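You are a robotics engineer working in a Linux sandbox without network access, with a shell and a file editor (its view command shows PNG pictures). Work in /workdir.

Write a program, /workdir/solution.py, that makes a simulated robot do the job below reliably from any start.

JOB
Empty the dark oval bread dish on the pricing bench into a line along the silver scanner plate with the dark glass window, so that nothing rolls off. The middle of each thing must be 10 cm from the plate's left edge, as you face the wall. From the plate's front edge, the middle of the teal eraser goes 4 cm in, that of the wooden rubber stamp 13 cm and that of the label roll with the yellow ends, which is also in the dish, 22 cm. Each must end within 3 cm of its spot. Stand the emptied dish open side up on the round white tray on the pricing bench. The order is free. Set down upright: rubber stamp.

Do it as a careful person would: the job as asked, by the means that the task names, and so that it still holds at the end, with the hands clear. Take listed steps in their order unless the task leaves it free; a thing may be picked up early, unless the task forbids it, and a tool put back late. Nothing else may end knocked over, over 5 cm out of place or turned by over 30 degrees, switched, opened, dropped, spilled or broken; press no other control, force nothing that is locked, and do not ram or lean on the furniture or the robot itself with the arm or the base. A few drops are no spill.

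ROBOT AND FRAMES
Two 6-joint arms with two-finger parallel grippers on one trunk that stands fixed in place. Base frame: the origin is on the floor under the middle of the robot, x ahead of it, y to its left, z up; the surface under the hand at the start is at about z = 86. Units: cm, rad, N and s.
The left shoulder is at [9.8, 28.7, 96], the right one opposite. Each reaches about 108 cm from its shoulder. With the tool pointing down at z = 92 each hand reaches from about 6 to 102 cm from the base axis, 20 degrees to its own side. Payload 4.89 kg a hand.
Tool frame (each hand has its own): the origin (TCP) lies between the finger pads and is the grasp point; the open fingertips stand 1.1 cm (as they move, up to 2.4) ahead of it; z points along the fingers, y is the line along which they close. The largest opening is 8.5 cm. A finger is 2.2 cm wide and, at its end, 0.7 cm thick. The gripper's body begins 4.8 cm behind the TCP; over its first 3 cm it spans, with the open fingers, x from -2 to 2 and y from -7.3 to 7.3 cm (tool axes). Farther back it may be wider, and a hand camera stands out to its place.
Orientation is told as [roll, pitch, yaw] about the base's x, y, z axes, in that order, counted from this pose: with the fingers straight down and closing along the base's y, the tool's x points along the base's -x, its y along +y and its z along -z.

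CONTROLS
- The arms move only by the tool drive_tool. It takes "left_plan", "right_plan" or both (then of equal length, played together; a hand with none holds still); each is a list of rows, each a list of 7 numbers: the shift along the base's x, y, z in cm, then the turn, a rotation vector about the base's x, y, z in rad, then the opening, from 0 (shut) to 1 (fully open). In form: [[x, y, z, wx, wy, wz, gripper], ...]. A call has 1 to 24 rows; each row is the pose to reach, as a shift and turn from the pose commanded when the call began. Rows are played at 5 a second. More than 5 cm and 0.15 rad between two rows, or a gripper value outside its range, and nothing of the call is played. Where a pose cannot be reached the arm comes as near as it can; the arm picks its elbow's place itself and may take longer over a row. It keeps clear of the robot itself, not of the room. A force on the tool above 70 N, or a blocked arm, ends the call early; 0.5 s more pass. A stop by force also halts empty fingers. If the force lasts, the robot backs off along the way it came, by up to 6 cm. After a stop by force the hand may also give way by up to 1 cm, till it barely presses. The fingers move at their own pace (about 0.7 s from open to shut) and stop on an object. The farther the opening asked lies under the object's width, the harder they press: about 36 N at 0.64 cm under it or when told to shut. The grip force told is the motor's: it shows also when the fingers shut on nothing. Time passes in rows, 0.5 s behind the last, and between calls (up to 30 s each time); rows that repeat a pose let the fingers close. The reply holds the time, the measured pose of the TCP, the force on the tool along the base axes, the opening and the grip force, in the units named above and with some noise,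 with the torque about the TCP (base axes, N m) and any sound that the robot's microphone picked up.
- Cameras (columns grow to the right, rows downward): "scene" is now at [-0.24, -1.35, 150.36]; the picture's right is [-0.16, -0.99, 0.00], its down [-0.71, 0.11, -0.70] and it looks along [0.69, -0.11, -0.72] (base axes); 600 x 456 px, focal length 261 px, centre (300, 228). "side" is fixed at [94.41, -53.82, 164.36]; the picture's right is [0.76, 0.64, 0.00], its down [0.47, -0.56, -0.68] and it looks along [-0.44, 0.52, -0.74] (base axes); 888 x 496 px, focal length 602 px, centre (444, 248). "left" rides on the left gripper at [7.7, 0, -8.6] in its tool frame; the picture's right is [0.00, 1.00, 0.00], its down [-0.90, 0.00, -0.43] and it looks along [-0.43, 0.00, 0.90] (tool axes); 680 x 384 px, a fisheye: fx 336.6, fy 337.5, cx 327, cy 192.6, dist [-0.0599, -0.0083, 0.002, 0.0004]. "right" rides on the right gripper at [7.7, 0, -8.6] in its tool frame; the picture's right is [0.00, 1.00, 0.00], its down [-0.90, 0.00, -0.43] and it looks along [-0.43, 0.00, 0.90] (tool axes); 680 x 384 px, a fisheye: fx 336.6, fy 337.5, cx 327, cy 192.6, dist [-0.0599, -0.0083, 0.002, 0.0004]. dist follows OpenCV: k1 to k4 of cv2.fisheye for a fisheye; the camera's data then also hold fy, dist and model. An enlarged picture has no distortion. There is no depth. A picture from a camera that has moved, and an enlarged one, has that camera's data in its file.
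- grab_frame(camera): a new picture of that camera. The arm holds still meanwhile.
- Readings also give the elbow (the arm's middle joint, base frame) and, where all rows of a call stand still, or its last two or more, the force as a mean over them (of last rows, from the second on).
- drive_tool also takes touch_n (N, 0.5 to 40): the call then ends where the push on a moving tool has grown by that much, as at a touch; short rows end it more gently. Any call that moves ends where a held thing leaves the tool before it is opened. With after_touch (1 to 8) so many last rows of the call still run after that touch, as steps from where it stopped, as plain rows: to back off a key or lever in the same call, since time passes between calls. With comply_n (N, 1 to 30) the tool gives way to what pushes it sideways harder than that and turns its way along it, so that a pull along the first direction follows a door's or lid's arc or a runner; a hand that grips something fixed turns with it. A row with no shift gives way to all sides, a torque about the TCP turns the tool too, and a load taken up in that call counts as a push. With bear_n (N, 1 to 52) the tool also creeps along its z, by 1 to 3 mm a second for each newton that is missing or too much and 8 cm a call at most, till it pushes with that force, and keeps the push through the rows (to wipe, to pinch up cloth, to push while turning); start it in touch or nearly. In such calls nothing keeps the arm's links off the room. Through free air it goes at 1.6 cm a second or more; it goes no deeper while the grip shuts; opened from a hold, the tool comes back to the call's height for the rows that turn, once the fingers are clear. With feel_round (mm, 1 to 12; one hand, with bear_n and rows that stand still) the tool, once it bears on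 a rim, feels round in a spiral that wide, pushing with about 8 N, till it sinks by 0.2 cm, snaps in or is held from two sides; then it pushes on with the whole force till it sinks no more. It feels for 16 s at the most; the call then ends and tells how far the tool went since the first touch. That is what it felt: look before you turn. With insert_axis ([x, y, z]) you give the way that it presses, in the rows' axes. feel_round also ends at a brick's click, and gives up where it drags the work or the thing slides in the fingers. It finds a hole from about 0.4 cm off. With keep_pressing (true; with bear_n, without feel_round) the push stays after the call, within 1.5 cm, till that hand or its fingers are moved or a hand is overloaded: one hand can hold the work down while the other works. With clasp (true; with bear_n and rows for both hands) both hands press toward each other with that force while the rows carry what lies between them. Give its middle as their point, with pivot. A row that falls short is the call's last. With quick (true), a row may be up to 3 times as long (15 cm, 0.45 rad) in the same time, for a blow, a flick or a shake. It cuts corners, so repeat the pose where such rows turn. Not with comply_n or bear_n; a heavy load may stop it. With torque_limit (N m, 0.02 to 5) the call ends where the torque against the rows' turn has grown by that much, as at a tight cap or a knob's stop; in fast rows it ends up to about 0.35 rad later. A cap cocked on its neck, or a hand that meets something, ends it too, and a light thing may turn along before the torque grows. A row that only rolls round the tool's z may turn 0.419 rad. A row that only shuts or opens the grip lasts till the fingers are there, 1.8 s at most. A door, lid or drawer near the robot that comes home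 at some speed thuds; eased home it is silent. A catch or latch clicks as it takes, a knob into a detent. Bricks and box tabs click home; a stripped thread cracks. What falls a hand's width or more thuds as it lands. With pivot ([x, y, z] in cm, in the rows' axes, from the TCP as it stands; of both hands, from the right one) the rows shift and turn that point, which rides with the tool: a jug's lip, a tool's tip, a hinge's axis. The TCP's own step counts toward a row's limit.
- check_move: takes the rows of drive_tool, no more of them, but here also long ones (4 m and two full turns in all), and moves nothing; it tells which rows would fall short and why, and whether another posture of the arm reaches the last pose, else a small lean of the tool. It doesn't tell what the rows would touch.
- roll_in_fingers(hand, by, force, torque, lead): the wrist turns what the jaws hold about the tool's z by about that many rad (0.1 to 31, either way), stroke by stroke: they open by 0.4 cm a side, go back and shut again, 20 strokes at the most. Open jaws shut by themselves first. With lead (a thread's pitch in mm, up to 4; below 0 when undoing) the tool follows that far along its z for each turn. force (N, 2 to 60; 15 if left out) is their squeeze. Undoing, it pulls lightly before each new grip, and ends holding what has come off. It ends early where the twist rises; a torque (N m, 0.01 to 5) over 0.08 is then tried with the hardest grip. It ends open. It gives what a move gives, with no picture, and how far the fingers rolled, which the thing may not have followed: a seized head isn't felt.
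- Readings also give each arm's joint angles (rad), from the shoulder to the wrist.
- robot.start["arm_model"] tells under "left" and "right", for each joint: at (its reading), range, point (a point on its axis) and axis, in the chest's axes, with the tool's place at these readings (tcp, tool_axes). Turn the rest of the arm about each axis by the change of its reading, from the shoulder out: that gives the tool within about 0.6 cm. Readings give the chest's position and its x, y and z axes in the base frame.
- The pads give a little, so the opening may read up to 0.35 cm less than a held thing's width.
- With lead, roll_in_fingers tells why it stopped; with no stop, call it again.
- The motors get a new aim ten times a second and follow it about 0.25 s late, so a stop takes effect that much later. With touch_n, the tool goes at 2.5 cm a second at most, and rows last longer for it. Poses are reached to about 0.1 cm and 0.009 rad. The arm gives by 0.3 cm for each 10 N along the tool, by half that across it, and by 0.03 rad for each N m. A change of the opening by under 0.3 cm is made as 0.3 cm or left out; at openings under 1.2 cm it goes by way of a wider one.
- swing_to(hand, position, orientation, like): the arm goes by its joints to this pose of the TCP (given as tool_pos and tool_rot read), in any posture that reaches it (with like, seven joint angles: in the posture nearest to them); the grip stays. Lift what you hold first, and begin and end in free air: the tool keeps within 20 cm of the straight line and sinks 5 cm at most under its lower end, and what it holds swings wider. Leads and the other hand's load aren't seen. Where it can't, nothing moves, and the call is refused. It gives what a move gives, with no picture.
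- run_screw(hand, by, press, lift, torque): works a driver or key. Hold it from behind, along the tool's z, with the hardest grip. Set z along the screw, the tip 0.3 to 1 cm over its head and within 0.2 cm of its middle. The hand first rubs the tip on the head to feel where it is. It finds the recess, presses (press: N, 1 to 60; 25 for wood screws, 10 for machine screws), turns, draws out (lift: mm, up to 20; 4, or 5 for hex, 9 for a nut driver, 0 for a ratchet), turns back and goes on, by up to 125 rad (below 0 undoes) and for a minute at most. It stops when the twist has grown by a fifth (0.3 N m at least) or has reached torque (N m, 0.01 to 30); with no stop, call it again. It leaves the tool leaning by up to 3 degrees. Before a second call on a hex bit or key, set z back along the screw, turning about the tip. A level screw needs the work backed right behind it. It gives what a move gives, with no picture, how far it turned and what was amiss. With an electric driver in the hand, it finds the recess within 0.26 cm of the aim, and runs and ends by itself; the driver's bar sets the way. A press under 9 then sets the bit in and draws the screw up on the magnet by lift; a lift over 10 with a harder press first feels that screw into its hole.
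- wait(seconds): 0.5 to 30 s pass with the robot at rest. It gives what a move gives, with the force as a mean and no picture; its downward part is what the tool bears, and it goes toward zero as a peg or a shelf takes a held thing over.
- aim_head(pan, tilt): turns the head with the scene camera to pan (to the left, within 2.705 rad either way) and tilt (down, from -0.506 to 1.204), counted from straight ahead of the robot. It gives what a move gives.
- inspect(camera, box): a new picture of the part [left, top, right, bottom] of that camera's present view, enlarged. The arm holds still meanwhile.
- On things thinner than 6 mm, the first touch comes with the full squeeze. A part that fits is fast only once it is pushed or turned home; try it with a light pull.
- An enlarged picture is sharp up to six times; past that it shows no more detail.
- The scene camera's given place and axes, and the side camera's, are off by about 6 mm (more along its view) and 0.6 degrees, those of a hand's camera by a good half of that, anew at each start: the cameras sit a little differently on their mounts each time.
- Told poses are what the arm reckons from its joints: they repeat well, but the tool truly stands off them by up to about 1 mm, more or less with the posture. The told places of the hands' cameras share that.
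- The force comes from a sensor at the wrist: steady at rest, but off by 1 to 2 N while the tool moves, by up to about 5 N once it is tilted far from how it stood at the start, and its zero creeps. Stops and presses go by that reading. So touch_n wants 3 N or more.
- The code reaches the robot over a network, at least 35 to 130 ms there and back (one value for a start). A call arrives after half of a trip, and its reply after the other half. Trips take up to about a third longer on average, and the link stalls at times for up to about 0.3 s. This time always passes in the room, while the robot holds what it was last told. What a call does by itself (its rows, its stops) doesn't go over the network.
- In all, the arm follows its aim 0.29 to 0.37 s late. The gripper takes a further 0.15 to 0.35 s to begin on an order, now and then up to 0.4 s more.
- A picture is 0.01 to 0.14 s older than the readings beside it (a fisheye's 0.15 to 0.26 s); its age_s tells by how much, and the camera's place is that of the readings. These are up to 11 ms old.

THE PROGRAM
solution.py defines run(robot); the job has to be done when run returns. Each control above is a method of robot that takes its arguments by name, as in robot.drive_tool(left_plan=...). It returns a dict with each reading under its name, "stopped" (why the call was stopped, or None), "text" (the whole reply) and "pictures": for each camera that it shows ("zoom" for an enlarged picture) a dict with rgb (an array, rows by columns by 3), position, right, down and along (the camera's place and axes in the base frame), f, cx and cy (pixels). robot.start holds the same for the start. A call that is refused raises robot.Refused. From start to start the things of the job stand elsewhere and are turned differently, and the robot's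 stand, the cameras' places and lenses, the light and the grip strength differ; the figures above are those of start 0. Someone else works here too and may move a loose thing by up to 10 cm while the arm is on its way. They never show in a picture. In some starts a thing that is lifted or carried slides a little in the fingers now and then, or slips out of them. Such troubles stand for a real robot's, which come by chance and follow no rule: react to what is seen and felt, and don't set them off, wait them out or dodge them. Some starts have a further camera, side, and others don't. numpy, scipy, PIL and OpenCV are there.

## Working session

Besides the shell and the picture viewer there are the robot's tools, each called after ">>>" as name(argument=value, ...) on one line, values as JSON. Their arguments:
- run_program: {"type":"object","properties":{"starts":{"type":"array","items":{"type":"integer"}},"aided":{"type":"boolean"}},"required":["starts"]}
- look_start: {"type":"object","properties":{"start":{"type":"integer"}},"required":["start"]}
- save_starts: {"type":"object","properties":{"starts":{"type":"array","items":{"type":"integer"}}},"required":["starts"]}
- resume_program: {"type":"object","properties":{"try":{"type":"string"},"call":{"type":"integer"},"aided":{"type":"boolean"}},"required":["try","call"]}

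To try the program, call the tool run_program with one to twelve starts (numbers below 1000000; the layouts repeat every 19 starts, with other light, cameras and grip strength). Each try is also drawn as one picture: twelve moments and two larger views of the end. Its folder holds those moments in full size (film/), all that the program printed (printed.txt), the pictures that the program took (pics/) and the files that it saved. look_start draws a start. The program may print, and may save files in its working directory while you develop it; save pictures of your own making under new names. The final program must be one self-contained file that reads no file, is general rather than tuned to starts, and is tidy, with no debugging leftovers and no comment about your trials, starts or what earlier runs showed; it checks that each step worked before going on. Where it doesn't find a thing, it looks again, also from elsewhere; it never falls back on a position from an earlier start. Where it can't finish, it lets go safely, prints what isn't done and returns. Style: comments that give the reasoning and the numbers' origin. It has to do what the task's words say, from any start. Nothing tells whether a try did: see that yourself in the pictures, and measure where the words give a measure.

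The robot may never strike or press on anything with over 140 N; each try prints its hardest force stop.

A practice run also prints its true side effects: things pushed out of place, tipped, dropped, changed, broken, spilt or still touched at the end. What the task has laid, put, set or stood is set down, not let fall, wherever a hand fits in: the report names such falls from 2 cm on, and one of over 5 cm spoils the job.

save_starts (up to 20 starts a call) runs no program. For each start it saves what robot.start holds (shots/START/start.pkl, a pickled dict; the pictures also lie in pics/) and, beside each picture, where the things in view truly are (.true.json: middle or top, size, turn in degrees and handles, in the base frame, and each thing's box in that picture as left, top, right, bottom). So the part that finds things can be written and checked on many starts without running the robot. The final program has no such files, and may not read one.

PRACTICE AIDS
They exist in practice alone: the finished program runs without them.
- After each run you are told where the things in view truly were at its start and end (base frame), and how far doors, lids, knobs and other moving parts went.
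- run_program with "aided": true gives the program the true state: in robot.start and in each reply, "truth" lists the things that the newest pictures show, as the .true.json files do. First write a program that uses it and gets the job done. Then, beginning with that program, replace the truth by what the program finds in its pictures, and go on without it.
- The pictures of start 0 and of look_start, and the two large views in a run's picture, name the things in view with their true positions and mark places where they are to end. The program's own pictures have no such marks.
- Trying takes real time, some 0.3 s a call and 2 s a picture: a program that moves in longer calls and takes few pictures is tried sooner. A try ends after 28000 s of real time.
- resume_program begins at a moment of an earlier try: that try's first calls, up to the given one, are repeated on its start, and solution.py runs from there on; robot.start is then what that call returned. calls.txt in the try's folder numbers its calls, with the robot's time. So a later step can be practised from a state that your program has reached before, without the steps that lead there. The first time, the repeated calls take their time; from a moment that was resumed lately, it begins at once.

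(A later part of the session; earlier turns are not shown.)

>>> run_program(starts=[200,201,202,203,204,205,206,207,208,209,210,211])

```text
start 200: the program ran to its end; ended at 254 s after 129 calls; force stops 0; side effects: none; picture: runs/029_start200/film.png
truly, at the start (base frame, cm): label roll middle [49.0, 12.0, 90.1], turned -89.0 degrees; scanner plate top [81.0, 20.0, 86.2], turned -90.0 degrees; rubber stamp middle [45.8, 20.1, 90.5], turned -98.0 degrees; eraser middle [49.3, 17.3, 87.0], turned -94.0 degrees; bread dish middle [49.0, 17.0, 89.4], turned -90.0 degrees; round tray middle [48.9, -20.2, 87.6], turned 84.0 degrees; woven tray middle [83.0, 52.5, 89.1], turned -87.0 degrees; promotion sticker middle [69.2, -29.5, 86.1], turned -94.0 degrees
truly, at the end (base frame, cm): label roll middle [89.1, 19.9, 89.2], turned -90.0 degrees; scanner plate top [81.0, 20.0, 86.2], turned -90.0 degrees; rubber stamp middle [80.0, 20.0, 90.1], turned -91.0 degrees; eraser middle [71.0, 20.0, 86.8], turned -90.0 degrees; bread dish middle [48.8, -20.2, 89.7], turned -90.0 degrees; round tray middle [48.9, -20.2, 87.6], turned 84.0 degrees; promotion sticker middle [68.8, -36.5, 86.1], turned -94.0 degrees; backing card middle [69.0, -33.0, 86.0], turned -94.0 degrees
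truly, parts that move: barcode scanner trigger turns from 0 (shut) to 12 (open) degrees: -0 at the start, -0 to -0 on the way, -0 at the end; price checker switch turns from -12 (shut) to 12 (open) degrees: 12 at the start, 12 to 12 on the way, 12 at the end; clear key slides from 0 (shut) to 3 (open) mm: -0 at the start, -0 to -0 on the way, -0 at the end; print key slides from 0 (shut) to 3 (open) mm: -0 at the start, -0 to -0 on the way, -0 at the end; printer lid turns from 0 (shut) to 95 (open) degrees: -0 at the start, -0 to -0 on the way, -0 at the end; left stock cupboard door turns from 0 (shut) to 108 (open) degrees: 0 at the start, 0 to 0 on the way, 0 at the end; right stock cupboard door turns from 0 (shut) to 108 (open) degrees: 0 at the start, 0 to 0 on the way, 0 at the end
Done: all four things were seen in their places.

start 201: the program ran to its end; ended at 259 s after 129 calls; force stops 0; side effects: none; picture: runs/029_start201/film.png
truly, at the start (base frame, cm): label roll middle [54.0, 7.1, 90.1], turned -88.0 degrees; scanner plate top [86.0, 15.0, 86.2], turned -90.0 degrees; rubber stamp middle [51.9, 14.7, 90.3], turned -99.0 degrees; eraser middle [54.4, 12.7, 87.0], turned -97.0 degrees; bread dish middle [54.0, 12.0, 89.4], turned -90.0 degrees; round tray middle [53.0, -29.3, 87.6], turned 12.0 degrees; woven tray middle [88.0, 47.5, 89.1], turned -87.0 degrees
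truly, at the end (base frame, cm): label roll middle [94.1, 15.0, 89.2], turned -87.0 degrees; scanner plate top [86.0, 15.0, 86.2], turned -90.0 degrees; rubber stamp middle [85.0, 15.0, 90.1], turned -90.0 degrees; eraser middle [76.0, 15.0, 86.8], turned -90.0 degrees; bread dish middle [52.9, -29.4, 89.7], turned -90.0 degrees; round tray middle [53.0, -29.3, 87.6], turned 12.0 degrees
truly, parts that move: barcode scanner trigger turns from 0 (shut) to 12 (open) degrees: -0 at the start, -0 to -0 on the way, -0 at the end; price checker switch turns from -12 (shut) to 12 (open) degrees: 12 at the start, 12 to 12 on the way, 12 at the end; clear key slides from 0 (shut) to 3 (open) mm: -0 at the start, -0 to -0 on the way, -0 at the end; print key slides from 0 (shut) to 3 (open) mm: -0 at the start, -0 to -0 on the way, -0 at the end; printer lid turns from 0 (shut) to 95 (open) degrees: -0 at the start, -0 to -0 on the way, -0 at the end; left stock cupboard door turns from 0 (shut) to 108 (open) degrees: 0 at the start, 0 to 0 on the way, 0 at the end; right stock cupboard door turns from 0 (shut) to 108 (open) degrees: 0 at the start, 0 to 0 on the way, 0 at the end
Done: all four things were seen in their places.

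start 202: the program ran to its end; ended at 246 s after 125 calls; force stops 0; side effects: none; picture: runs/029_start202/film.png
truly, at the start (base frame, cm): label roll middle [54.0, 12.0, 90.1], turned -89.0 degrees; scanner plate top [86.0, 20.0, 86.2], turned -90.0 degrees; rubber stamp middle [50.8, 20.1, 90.5], turned -98.0 degrees; eraser middle [54.3, 17.3, 87.0], turned -94.0 degrees; bread dish middle [54.0, 17.0, 89.4], turned -90.0 degrees; round tray middle [72.2, -11.7, 87.6], turned -87.0 degrees; woven tray middle [88.0, 52.5, 89.1], turned -87.0 degrees; promotion sticker middle [74.2, -29.5, 86.1], turned -94.0 degrees
truly, at the end (base frame, cm): label roll middle [94.0, 20.0, 89.2], turned -90.0 degrees; scanner plate top [86.0, 20.0, 86.2], turned -90.0 degrees; rubber stamp middle [85.0, 20.0, 90.1], turned -90.0 degrees; eraser middle [76.0, 20.0, 86.8], turned -90.0 degrees; bread dish middle [72.0, -11.7, 89.7], turned -90.0 degrees; round tray middle [72.2, -11.7, 87.6], turned -87.0 degrees
truly, parts that move: barcode scanner trigger turns from 0 (shut) to 12 (open) degrees: -0 at the start, -0 to -0 on the way, -0 at the end; price checker switch turns from -12 (shut) to 12 (open) degrees: 12 at the start, 12 to 12 on the way, 12 at the end; clear key slides from 0 (shut) to 3 (open) mm: -0 at the start, -0 to -0 on the way, -0 at the end; print key slides from 0 (shut) to 3 (open) mm: -0 at the start, -0 to -0 on the way, -0 at the end; printer lid turns from 0 (shut) to 95 (open) degrees: -0 at the start, -0 to -0 on the way, -0 at the end; left stock cupboard door turns from 0 (shut) to 108 (open) degrees: 0 at the start, 0 to 0 on the way, 0 at the end
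Done: all four things were seen in their places.

start 203: the program ran to its end; ended at 265 s after 129 calls; force stops 0; side effects: none; picture: runs/029_start203/film.png
truly, at the start (base frame, cm): label roll middle [49.0, 12.1, 90.1], turned -88.0 degrees; scanner plate top [81.0, 20.0, 86.2], turned -90.0 degrees; rubber stamp middle [46.9, 19.7, 90.3], turned -99.0 degrees; eraser middle [49.4, 17.7, 87.0], turned -97.0 degrees; bread dish middle [49.0, 17.0, 89.4], turned -90.0 degrees; round tray middle [48.7, -31.4, 87.6], turned 157.0 degrees; woven tray middle [83.0, 52.5, 89.1], turned -87.0 degrees; promotion sticker middle [69.2, -29.5, 86.1], turned -94.0 degrees
truly, at the end (base frame, cm): label roll middle [89.1, 19.9, 89.2], turned -102.0 degrees; scanner plate top [81.0, 20.0, 86.2], turned -90.0 degrees; rubber stamp middle [80.0, 19.9, 90.1], turned -90.0 degrees; eraser middle [71.0, 19.8, 86.8], turned -90.0 degrees; bread dish middle [48.6, -31.4, 89.7], turned -90.0 degrees; round tray middle [48.7, -31.4, 87.6], turned 157.0 degrees; promotion sticker middle [68.8, -36.5, 86.1], turned -94.0 degrees; backing card middle [69.0, -33.0, 86.0], turned -94.0 degrees
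truly, parts that move: barcode scanner trigger turns from 0 (shut) to 12 (open) degrees: -0 at the start, -0 to -0 on the way, -0 at the end; price checker switch turns from -12 (shut) to 12 (open) degrees: 12 at the start, 12 to 12 on the way, 12 at the end; clear key slides from 0 (shut) to 3 (open) mm: -0 at the start, -0 to -0 on the way, -0 at the end; print key slides from 0 (shut) to 3 (open) mm: -0 at the start, -0 to -0 on the way, -0 at the end; printer lid turns from 0 (shut) to 95 (open) degrees: -0 at the start, -0 to -0 on the way, -0 at the end; left stock cupboard door turns from 0 (shut) to 108 (open) degrees: 0 at the start, 0 to 0 on the way, 0 at the end
Done: all four things were seen in their places.

start 204: the program ran to its end; ended at 255 s after 129 calls; force stops 0; side effects: none; picture: runs/029_start204/film.png
truly, at the start (base frame, cm): label roll middle [49.0, 12.0, 90.1], turned -89.0 degrees; scanner plate top [81.0, 20.0, 86.2], turned -90.0 degrees; rubber stamp middle [45.8, 20.1, 90.5], turned -98.0 degrees; eraser middle [49.3, 17.3, 87.0], turned -94.0 degrees; bread dish middle [49.0, 17.0, 89.4], turned -90.0 degrees; round tray middle [46.6, -24.9, 87.6], turned 101.0 degrees; promotion sticker middle [69.2, -29.5, 86.1], turned -94.0 degrees; backing card middle [69.0, -33.0, 86.0], turned -94.0 degrees
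truly, at the end (base frame, cm): label roll middle [89.0, 20.1, 89.2], turned -84.0 degrees; scanner plate top [81.0, 20.0, 86.2], turned -90.0 degrees; rubber stamp middle [79.4, 20.0, 90.1], turned -95.0 degrees; eraser middle [71.1, 20.0, 86.8], turned -89.0 degrees; bread dish middle [46.4, -24.9, 89.7], turned -89.0 degrees; round tray middle [46.6, -24.9, 87.6], turned 101.0 degrees; promotion sticker middle [68.8, -36.5, 86.1], turned -94.0 degrees; backing card middle [69.0, -33.0, 86.0], turned -94.0 degrees
truly, parts that move: barcode scanner trigger turns from 0 (shut) to 12 (open) degrees: -0 at the start, -0 to -0 on the way, -0 at the end; price checker switch turns from -12 (shut) to 12 (open) degrees: 12 at the start, 12 to 12 on the way, 12 at the end; clear key slides from 0 (shut) to 3 (open) mm: -0 at the start, -0 to -0 on the way, -0 at the end; print key slides from 0 (shut) to 3 (open) mm: -0 at the start, -0 to -0 on the way, -0 at the end; printer lid turns from 0 (shut) to 95 (open) degrees: -0 at the start, -0 to -0 on the way, -0 at the end; left stock cupboard door turns from 0 (shut) to 108 (open) degrees: 0 at the start, 0 to 0 on the way, 0 at the end; right stock cupboard door turns from 0 (shut) to 108 (open) degrees: 0 at the start, 0 to 0 on the way, 0 at the end
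Done: all four things were seen in their places.

start 205: the program ran to its end; ended at 293 s after 152 calls; force stops 0; side effects: none; picture: runs/029_start205/film.png
truly, at the start (base frame, cm): label roll middle [49.0, 12.1, 90.1], turned -88.0 degrees; scanner plate top [81.0, 20.0, 86.2], turned -90.0 degrees; rubber stamp middle [46.9, 19.7, 90.3], turned -99.0 degrees; eraser middle [49.4, 17.7, 87.0], turned -97.0 degrees; bread dish middle [49.0, 17.0, 89.4], turned -90.0 degrees; round tray middle [51.5, -33.1, 87.6], turned -2.0 degrees; woven tray middle [83.0, 52.5, 89.1], turned -87.0 degrees; promotion sticker middle [69.2, -29.5, 86.1], turned -94.0 degrees; backing card middle [69.0, -33.0, 86.0], turned -94.0 degrees
truly, at the end (base frame, cm): label roll middle [88.9, 20.0, 89.2], turned -104.0 degrees; scanner plate top [81.0, 20.0, 86.2], turned -90.0 degrees; rubber stamp middle [80.0, 19.9, 90.1], turned -90.0 degrees; eraser middle [70.9, 19.8, 86.8], turned -90.0 degrees; bread dish middle [50.5, -33.1, 89.7], turned -90.0 degrees; round tray middle [51.5, -33.1, 87.6], turned -2.0 degrees; promotion sticker middle [68.8, -36.5, 86.1], turned -94.0 degrees; backing card middle [69.0, -33.0, 86.0], turned -94.0 degrees
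truly, parts that move: barcode scanner trigger turns from 0 (shut) to 12 (open) degrees: -0 at the start, -0 to -0 on the way, -0 at the end; price checker switch turns from -12 (shut) to 12 (open) degrees: 12 at the start, 12 to 12 on the way, 12 at the end; clear key slides from 0 (shut) to 3 (open) mm: -0 at the start, -0 to -0 on the way, -0 at the end; print key slides from 0 (shut) to 3 (open) mm: -0 at the start, -0 to -0 on the way, -0 at the end; printer lid turns from 0 (shut) to 95 (open) degrees: -0 at the start, -0 to -0 on the way, -0 at the end; left stock cupboard door turns from 0 (shut) to 108 (open) degrees: 0 at the start, 0 to 0 on the way, 0 at the end; cleaning cabinet drawer slides from 0 (shut) to 655 (open) mm: 0 at the start, 0 to 0 on the way, 0 at the end
The bread dish slipped; looking for it.
Done: all four things were seen in their places.

start 206: the program ran to its end; ended at 308 s after 159 calls; force stops 0; side effects: none; picture: runs/029_start206/film.png
truly, at the start (base frame, cm): label roll middle [54.0, 12.1, 90.1], turned -88.0 degrees; scanner plate top [86.0, 20.0, 86.2], turned -90.0 degrees; rubber stamp middle [51.9, 19.7, 90.3], turned -99.0 degrees; eraser middle [54.4, 17.7, 87.0], turned -97.0 degrees; bread dish middle [54.0, 17.0, 89.4], turned -90.0 degrees; round tray middle [52.5, -17.9, 87.6], turned 22.0 degrees; promotion sticker middle [74.2, -29.5, 86.1], turned -94.0 degrees; backing card middle [74.0, -33.0, 86.0], turned -94.0 degrees; promotion sticker middle [73.7, -36.5, 86.1], turned -94.0 degrees
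truly, at the end (base frame, cm): label roll middle [94.2, 19.9, 89.2], turned -96.0 degrees; scanner plate top [86.0, 20.0, 86.2], turned -90.0 degrees; rubber stamp middle [85.0, 19.9, 90.1], turned -86.0 degrees; eraser middle [76.0, 20.1, 86.8], turned -90.0 degrees; bread dish middle [52.4, -17.8, 89.7], turned -89.0 degrees; round tray middle [52.5, -17.9, 87.6], turned 22.0 degrees
truly, parts that move: barcode scanner trigger turns from 0 (shut) to 12 (open) degrees: -0 at the start, -0 to -0 on the way, -0 at the end; clear key slides from 0 (shut) to 3 (open) mm: -0 at the start, -0 to -0 on the way, -0 at the end; print key slides from 0 (shut) to 3 (open) mm: -0 at the start, -0 to -0 on the way, -0 at the end; price checker switch turns from -12 (shut) to 12 (open) degrees: 12 at the start, 12 to 12 on the way, 12 at the end; printer lid turns from 0 (shut) to 95 (open) degrees: -0 at the start, -0 to -0 on the way, -0 at the end; left stock cupboard door turns from 0 (shut) to 108 (open) degrees: 0 at the start, 0 to 0 on the way, 0 at the end; right stock cupboard door turns from 0 (shut) to 108 (open) degrees: 0 at the start, 0 to 0 on the way, 0 at the end
The eraser slipped; looking for it.
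The eraser was not where it had been seen, or was not caught; looking again.
Done: all four things were seen in their places.

start 207: the program ran to its end; ended at 264 s after 129 calls; force stops 0; side effects: none; picture: runs/029_start207/film.png
truly, at the start (base frame, cm): label roll middle [49.0, 12.1, 90.1], turned -88.0 degrees; scanner plate top [81.0, 20.0, 86.2], turned -90.0 degrees; rubber stamp middle [46.9, 19.7, 90.3], turned -99.0 degrees; eraser middle [49.4, 17.7, 87.0], turned -97.0 degrees; bread dish middle [49.0, 17.0, 89.4], turned -90.0 degrees; round tray middle [45.8, -22.9, 87.6], turned -175.0 degrees; promotion sticker middle [69.2, -29.5, 86.1], turned -94.0 degrees; backing card middle [69.0, -33.0, 86.0], turned -94.0 degrees; woven tray middle [83.0, 52.5, 89.1], turned -87.0 degrees; promotion sticker middle [68.8, -36.5, 86.1], turned -94.0 degrees; delivery docket middle [85.0, -33.0, 86.0], turned -86.0 degrees
truly, at the end (base frame, cm): label roll middle [89.1, 20.0, 89.2], turned -105.0 degrees; scanner plate top [81.0, 20.0, 86.2], turned -90.0 degrees; rubber stamp middle [80.0, 20.0, 90.1], turned -90.0 degrees; eraser middle [71.1, 20.0, 86.8], turned -90.0 degrees; bread dish middle [45.7, -22.9, 89.7], turned -91.0 degrees; round tray middle [45.8, -22.9, 87.6], turned -175.0 degrees; promotion sticker middle [68.8, -36.5, 86.1], turned -94.0 degrees; backing card middle [69.0, -33.0, 86.0], turned -94.0 degrees
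truly, parts that move: barcode scanner trigger turns from 0 (shut) to 12 (open) degrees: -0 at the start, -0 to -0 on the way, -0 at the end; price checker switch turns from -12 (shut) to 12 (open) degrees: 12 at the start, 12 to 12 on the way, 12 at the end; clear key slides from 0 (shut) to 3 (open) mm: -0 at the start, -0 to -0 on the way, -0 at the end; print key slides from 0 (shut) to 3 (open) mm: -0 at the start, -0 to -0 on the way, -0 at the end; printer lid turns from 0 (shut) to 95 (open) degrees: -0 at the start, -0 to -0 on the way, -0 at the end; left stock cupboard door turns from 0 (shut) to 108 (open) degrees: 0 at the start, 0 to 0 on the way, 0 at the end; right stock cupboard door turns from 0 (shut) to 108 (open) degrees: 0 at the start, 0 to 0 on the way, 0 at the end
Done: all four things were seen in their places.

start 208: the program ran to its end; ended at 267 s after 129 calls; force stops 0; side effects: none; picture: runs/029_start208/film.png
truly, at the start (base frame, cm): label roll middle [49.0, 12.1, 90.1], turned -88.0 degrees; scanner plate top [81.0, 20.0, 86.2], turned -90.0 degrees; rubber stamp middle [46.9, 19.7, 90.3], turned -99.0 degrees; eraser middle [49.4, 17.7, 87.0], turned -97.0 degrees; bread dish middle [49.0, 17.0, 89.4], turned -90.0 degrees; round tray middle [48.6, -18.9, 87.6], turned -7.0 degrees; promotion sticker middle [69.2, -29.5, 86.1], turned -94.0 degrees
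truly, at the end (base frame, cm): label roll middle [89.1, 20.0, 89.2], turned -91.0 degrees; scanner plate top [81.0, 20.0, 86.2], turned -90.0 degrees; rubber stamp middle [80.1, 20.0, 90.1], turned -90.0 degrees; eraser middle [71.0, 20.0, 86.8], turned -90.0 degrees; bread dish middle [48.6, -19.0, 89.7], turned -90.0 degrees; round tray middle [48.6, -18.9, 87.6], turned -7.0 degrees; promotion sticker middle [68.8, -36.5, 86.1], turned -94.0 degrees; backing card middle [69.0, -33.0, 86.0], turned -94.0 degrees
truly, parts that move: barcode scanner trigger turns from 0 (shut) to 12 (open) degrees: -0 at the start, -0 to -0 on the way, -0 at the end; price checker switch turns from -12 (shut) to 12 (open) degrees: 12 at the start, 12 to 12 on the way, 12 at the end; clear key slides from 0 (shut) to 3 (open) mm: -0 at the start, -0 to -0 on the way, -0 at the end; print key slides from 0 (shut) to 3 (open) mm: -0 at the start, -0 to -0 on the way, -0 at the end; printer lid turns from 0 (shut) to 95 (open) degrees: -0 at the start, -0 to -0 on the way, -0 at the end; left stock cupboard door turns from 0 (shut) to 108 (open) degrees: 0 at the start, 0 to 0 on the way, 0 at the end; right stock cupboard door turns from 0 (shut) to 108 (open) degrees: 0 at the start, 0 to 0 on the way, 0 at the end
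Done: all four things were seen in their places.

start 209: the program ran to its end; ended at 264 s after 131 calls; force stops 0; side effects: none; picture: runs/029_start209/film.png
truly, at the start (base frame, cm): label roll middle [44.0, 12.1, 90.1], turned -88.0 degrees; scanner plate top [76.0, 20.0, 86.2], turned -90.0 degrees; rubber stamp middle [41.9, 19.7, 90.3], turned -99.0 degrees; eraser middle [44.4, 17.7, 87.0], turned -97.0 degrees; bread dish middle [44.0, 17.0, 89.4], turned -90.0 degrees; round tray middle [44.4, -23.5, 87.6], turned 169.0 degrees; promotion sticker middle [64.2, -29.5, 86.1], turned -94.0 degrees; backing card middle [64.0, -33.0, 86.0], turned -94.0 degrees; woven tray middle [78.0, 52.5, 89.1], turned -87.0 degrees; promotion sticker middle [63.8, -36.5, 86.1], turned -94.0 degrees
truly, at the end (base frame, cm): label roll middle [83.9, 19.9, 89.2], turned -93.0 degrees; scanner plate top [76.0, 20.0, 86.2], turned -90.0 degrees; rubber stamp middle [75.0, 20.0, 90.1], turned -90.0 degrees; eraser middle [65.9, 19.9, 86.8], turned -90.0 degrees; bread dish middle [44.3, -23.7, 89.7], turned -90.0 degrees; round tray middle [44.4, -23.5, 87.6], turned 169.0 degrees; promotion sticker middle [63.8, -36.5, 86.1], turned -94.0 degrees; backing card middle [64.0, -33.0, 86.0], turned -94.0 degrees; promotion sticker middle [64.2, -29.5, 86.1], turned -94.0 degrees
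truly, parts that move: barcode scanner trigger turns from 0 (shut) to 12 (open) degrees: -0 at the start, -0 to -0 on the way, -0 at the end; price checker switch turns from -12 (shut) to 12 (open) degrees: 12 at the start, 12 to 12 on the way, 12 at the end; clear key slides from 0 (shut) to 3 (open) mm: -0 at the start, -0 to -0 on the way, -0 at the end; print key slides from 0 (shut) to 3 (open) mm: -0 at the start, -0 to -0 on the way, -0 at the end; printer lid turns from 0 (shut) to 95 (open) degrees: -0 at the start, -0 to -0 on the way, -0 at the end; left stock cupboard door turns from 0 (shut) to 108 (open) degrees: 0 at the start, 0 to 0 on the way, 0 at the end; right stock cupboard door turns from 0 (shut) to 108 (open) degrees: 0 at the start, 0 to 0 on the way, 0 at the end
Done: all four things were seen in their places.

start 210: the program ran to its end; ended at 253 s after 129 calls; force stops 0; side effects: none; picture: runs/029_start210/film.png
truly, at the start (base frame, cm): label roll middle [49.0, 7.1, 90.1], turned -88.0 degrees; scanner plate top [81.0, 15.0, 86.2], turned -90.0 degrees; rubber stamp middle [46.9, 14.7, 90.3], turned -99.0 degrees; eraser middle [49.4, 12.7, 87.0], turned -97.0 degrees; bread dish middle [49.0, 12.0, 89.4], turned -90.0 degrees; round tray middle [52.2, -24.9, 87.6], turned -89.0 degrees; promotion sticker middle [69.2, -34.5, 86.1], turned -94.0 degrees; backing card middle [69.0, -38.0, 86.0], turned -94.0 degrees; promotion sticker middle [68.8, -41.5, 86.1], turned -94.0 degrees
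truly, at the end (base frame, cm): label roll middle [89.0, 14.9, 89.2], turned -90.0 degrees; scanner plate top [81.0, 15.0, 86.2], turned -90.0 degrees; rubber stamp middle [80.1, 15.0, 90.1], turned -85.0 degrees; eraser middle [71.1, 15.0, 86.8], turned -90.0 degrees; bread dish middle [52.2, -24.9, 89.7], turned -90.0 degrees; round tray middle [52.2, -24.9, 87.6], turned -89.0 degrees; promotion sticker middle [68.8, -41.5, 86.1], turned -94.0 degrees; backing card middle [69.0, -38.0, 86.0], turned -94.0 degrees; promotion sticker middle [69.2, -34.5, 86.1], turned -94.0 degrees
truly, parts that move: barcode scanner trigger turns from 0 (shut) to 12 (open) degrees: -0 at the start, -0 to -0 on the way, -0 at the end; clear key slides from 0 (shut) to 3 (open) mm: -0 at the start, -0 to -0 on the way, -0 at the end; price checker switch turns from -12 (shut) to 12 (open) degrees: 12 at the start, 12 to 12 on the way, 12 at the end; print key slides from 0 (shut) to 3 (open) mm: -0 at the start, -0 to -0 on the way, -0 at the end; printer lid turns from 0 (shut) to 95 (open) degrees: -0 at the start, -0 to -0 on the way, -0 at the end; left stock cupboard door turns from 0 (shut) to 108 (open) degrees: 0 at the start, 0 to 0 on the way, 0 at the end; right stock cupboard door turns from 0 (shut) to 108 (open) degrees: 0 at the start, 0 to 0 on the way, 0 at the end
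Done: all four things were seen in their places.

start 211: the program ran to its end; ended at 295 s after 150 calls; force stops 0; side effects: none; picture: runs/029_start211/film.png
truly, at the start (base frame, cm): label roll middle [44.0, 12.1, 90.1], turned -88.0 degrees; scanner plate top [76.0, 20.0, 86.2], turned -90.0 degrees; rubber stamp middle [41.9, 19.7, 90.3], turned -99.0 degrees; eraser middle [44.4, 17.7, 87.0], turned -97.0 degrees; bread dish middle [44.0, 17.0, 89.4], turned -90.0 degrees; round tray middle [42.9, -29.4, 87.6], turned -15.0 degrees; woven tray middle [78.0, 52.5, 89.1], turned -88.0 degrees; promotion sticker middle [64.2, -29.5, 86.1], turned -94.0 degrees; backing card middle [64.0, -33.0, 86.0], turned -94.0 degrees
truly, at the end (base frame, cm): label roll middle [83.9, 20.0, 89.2], turned -83.0 degrees; scanner plate top [76.0, 20.0, 86.2], turned -90.0 degrees; rubber stamp middle [75.0, 20.0, 90.1], turned -90.0 degrees; eraser middle [66.0, 20.0, 86.8], turned -90.0 degrees; bread dish middle [42.8, -29.2, 89.7], turned -92.0 degrees; round tray middle [42.9, -29.4, 87.6], turned -15.0 degrees; promotion sticker middle [63.7, -36.5, 86.1], turned -94.0 degrees; backing card middle [64.0, -33.0, 86.0], turned -94.0 degrees; promotion sticker middle [64.2, -29.5, 86.1], turned -94.0 degrees
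truly, parts that move: barcode scanner trigger turns from 0 (shut) to 12 (open) degrees: -0 at the start, -0 to -0 on the way, -0 at the end; price checker switch turns from -12 (shut) to 12 (open) degrees: 12 at the start, 12 to 12 on the way, 12 at the end; clear key slides from 0 (shut) to 3 (open) mm: -0 at the start, -0 to -0 on the way, -0 at the end; print key slides from 0 (shut) to 3 (open) mm: -0 at the start, -0 to -0 on the way, -0 at the end; printer lid turns from 0 (shut) to 95 (open) degrees: -0 at the start, -0 to -0 on the way, -0 at the end; left stock cupboard door turns from 0 (shut) to 108 (open) degrees: 0 at the start, 0 to 0 on the way, 0 at the end; cleaning cabinet drawer slides from 0 (shut) to 655 (open) mm: 0 at the start, 0 to 0 on the way, 0 at the end
The bread dish slipped; looking for it.
Done: all four things were seen in their places.
```

```bash
cd /workdir && cmp solution.py final_v3.py && cat > dev/ends.py <<'E'
import sys,glob,cv2,numpy as np
ims=[]
for d in sorted(glob.glob(f'runs/{sys.argv[1]}_start*')):
    im=cv2.imread(d+'/film.png')[710:900,190:490].copy(); cv2.putText(im,d.split('start')[1],(4,16),0,.55,(0,0,255),2); ims.append(im)
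cv2.imwrite(f'v/ends_{sys.argv[1]}.png',np.vstack([np.hstack(ims[i:i+4]) for i in range(0,12,4)]))
E
python3 dev/ends.py 029
```

```text
(no output)
```

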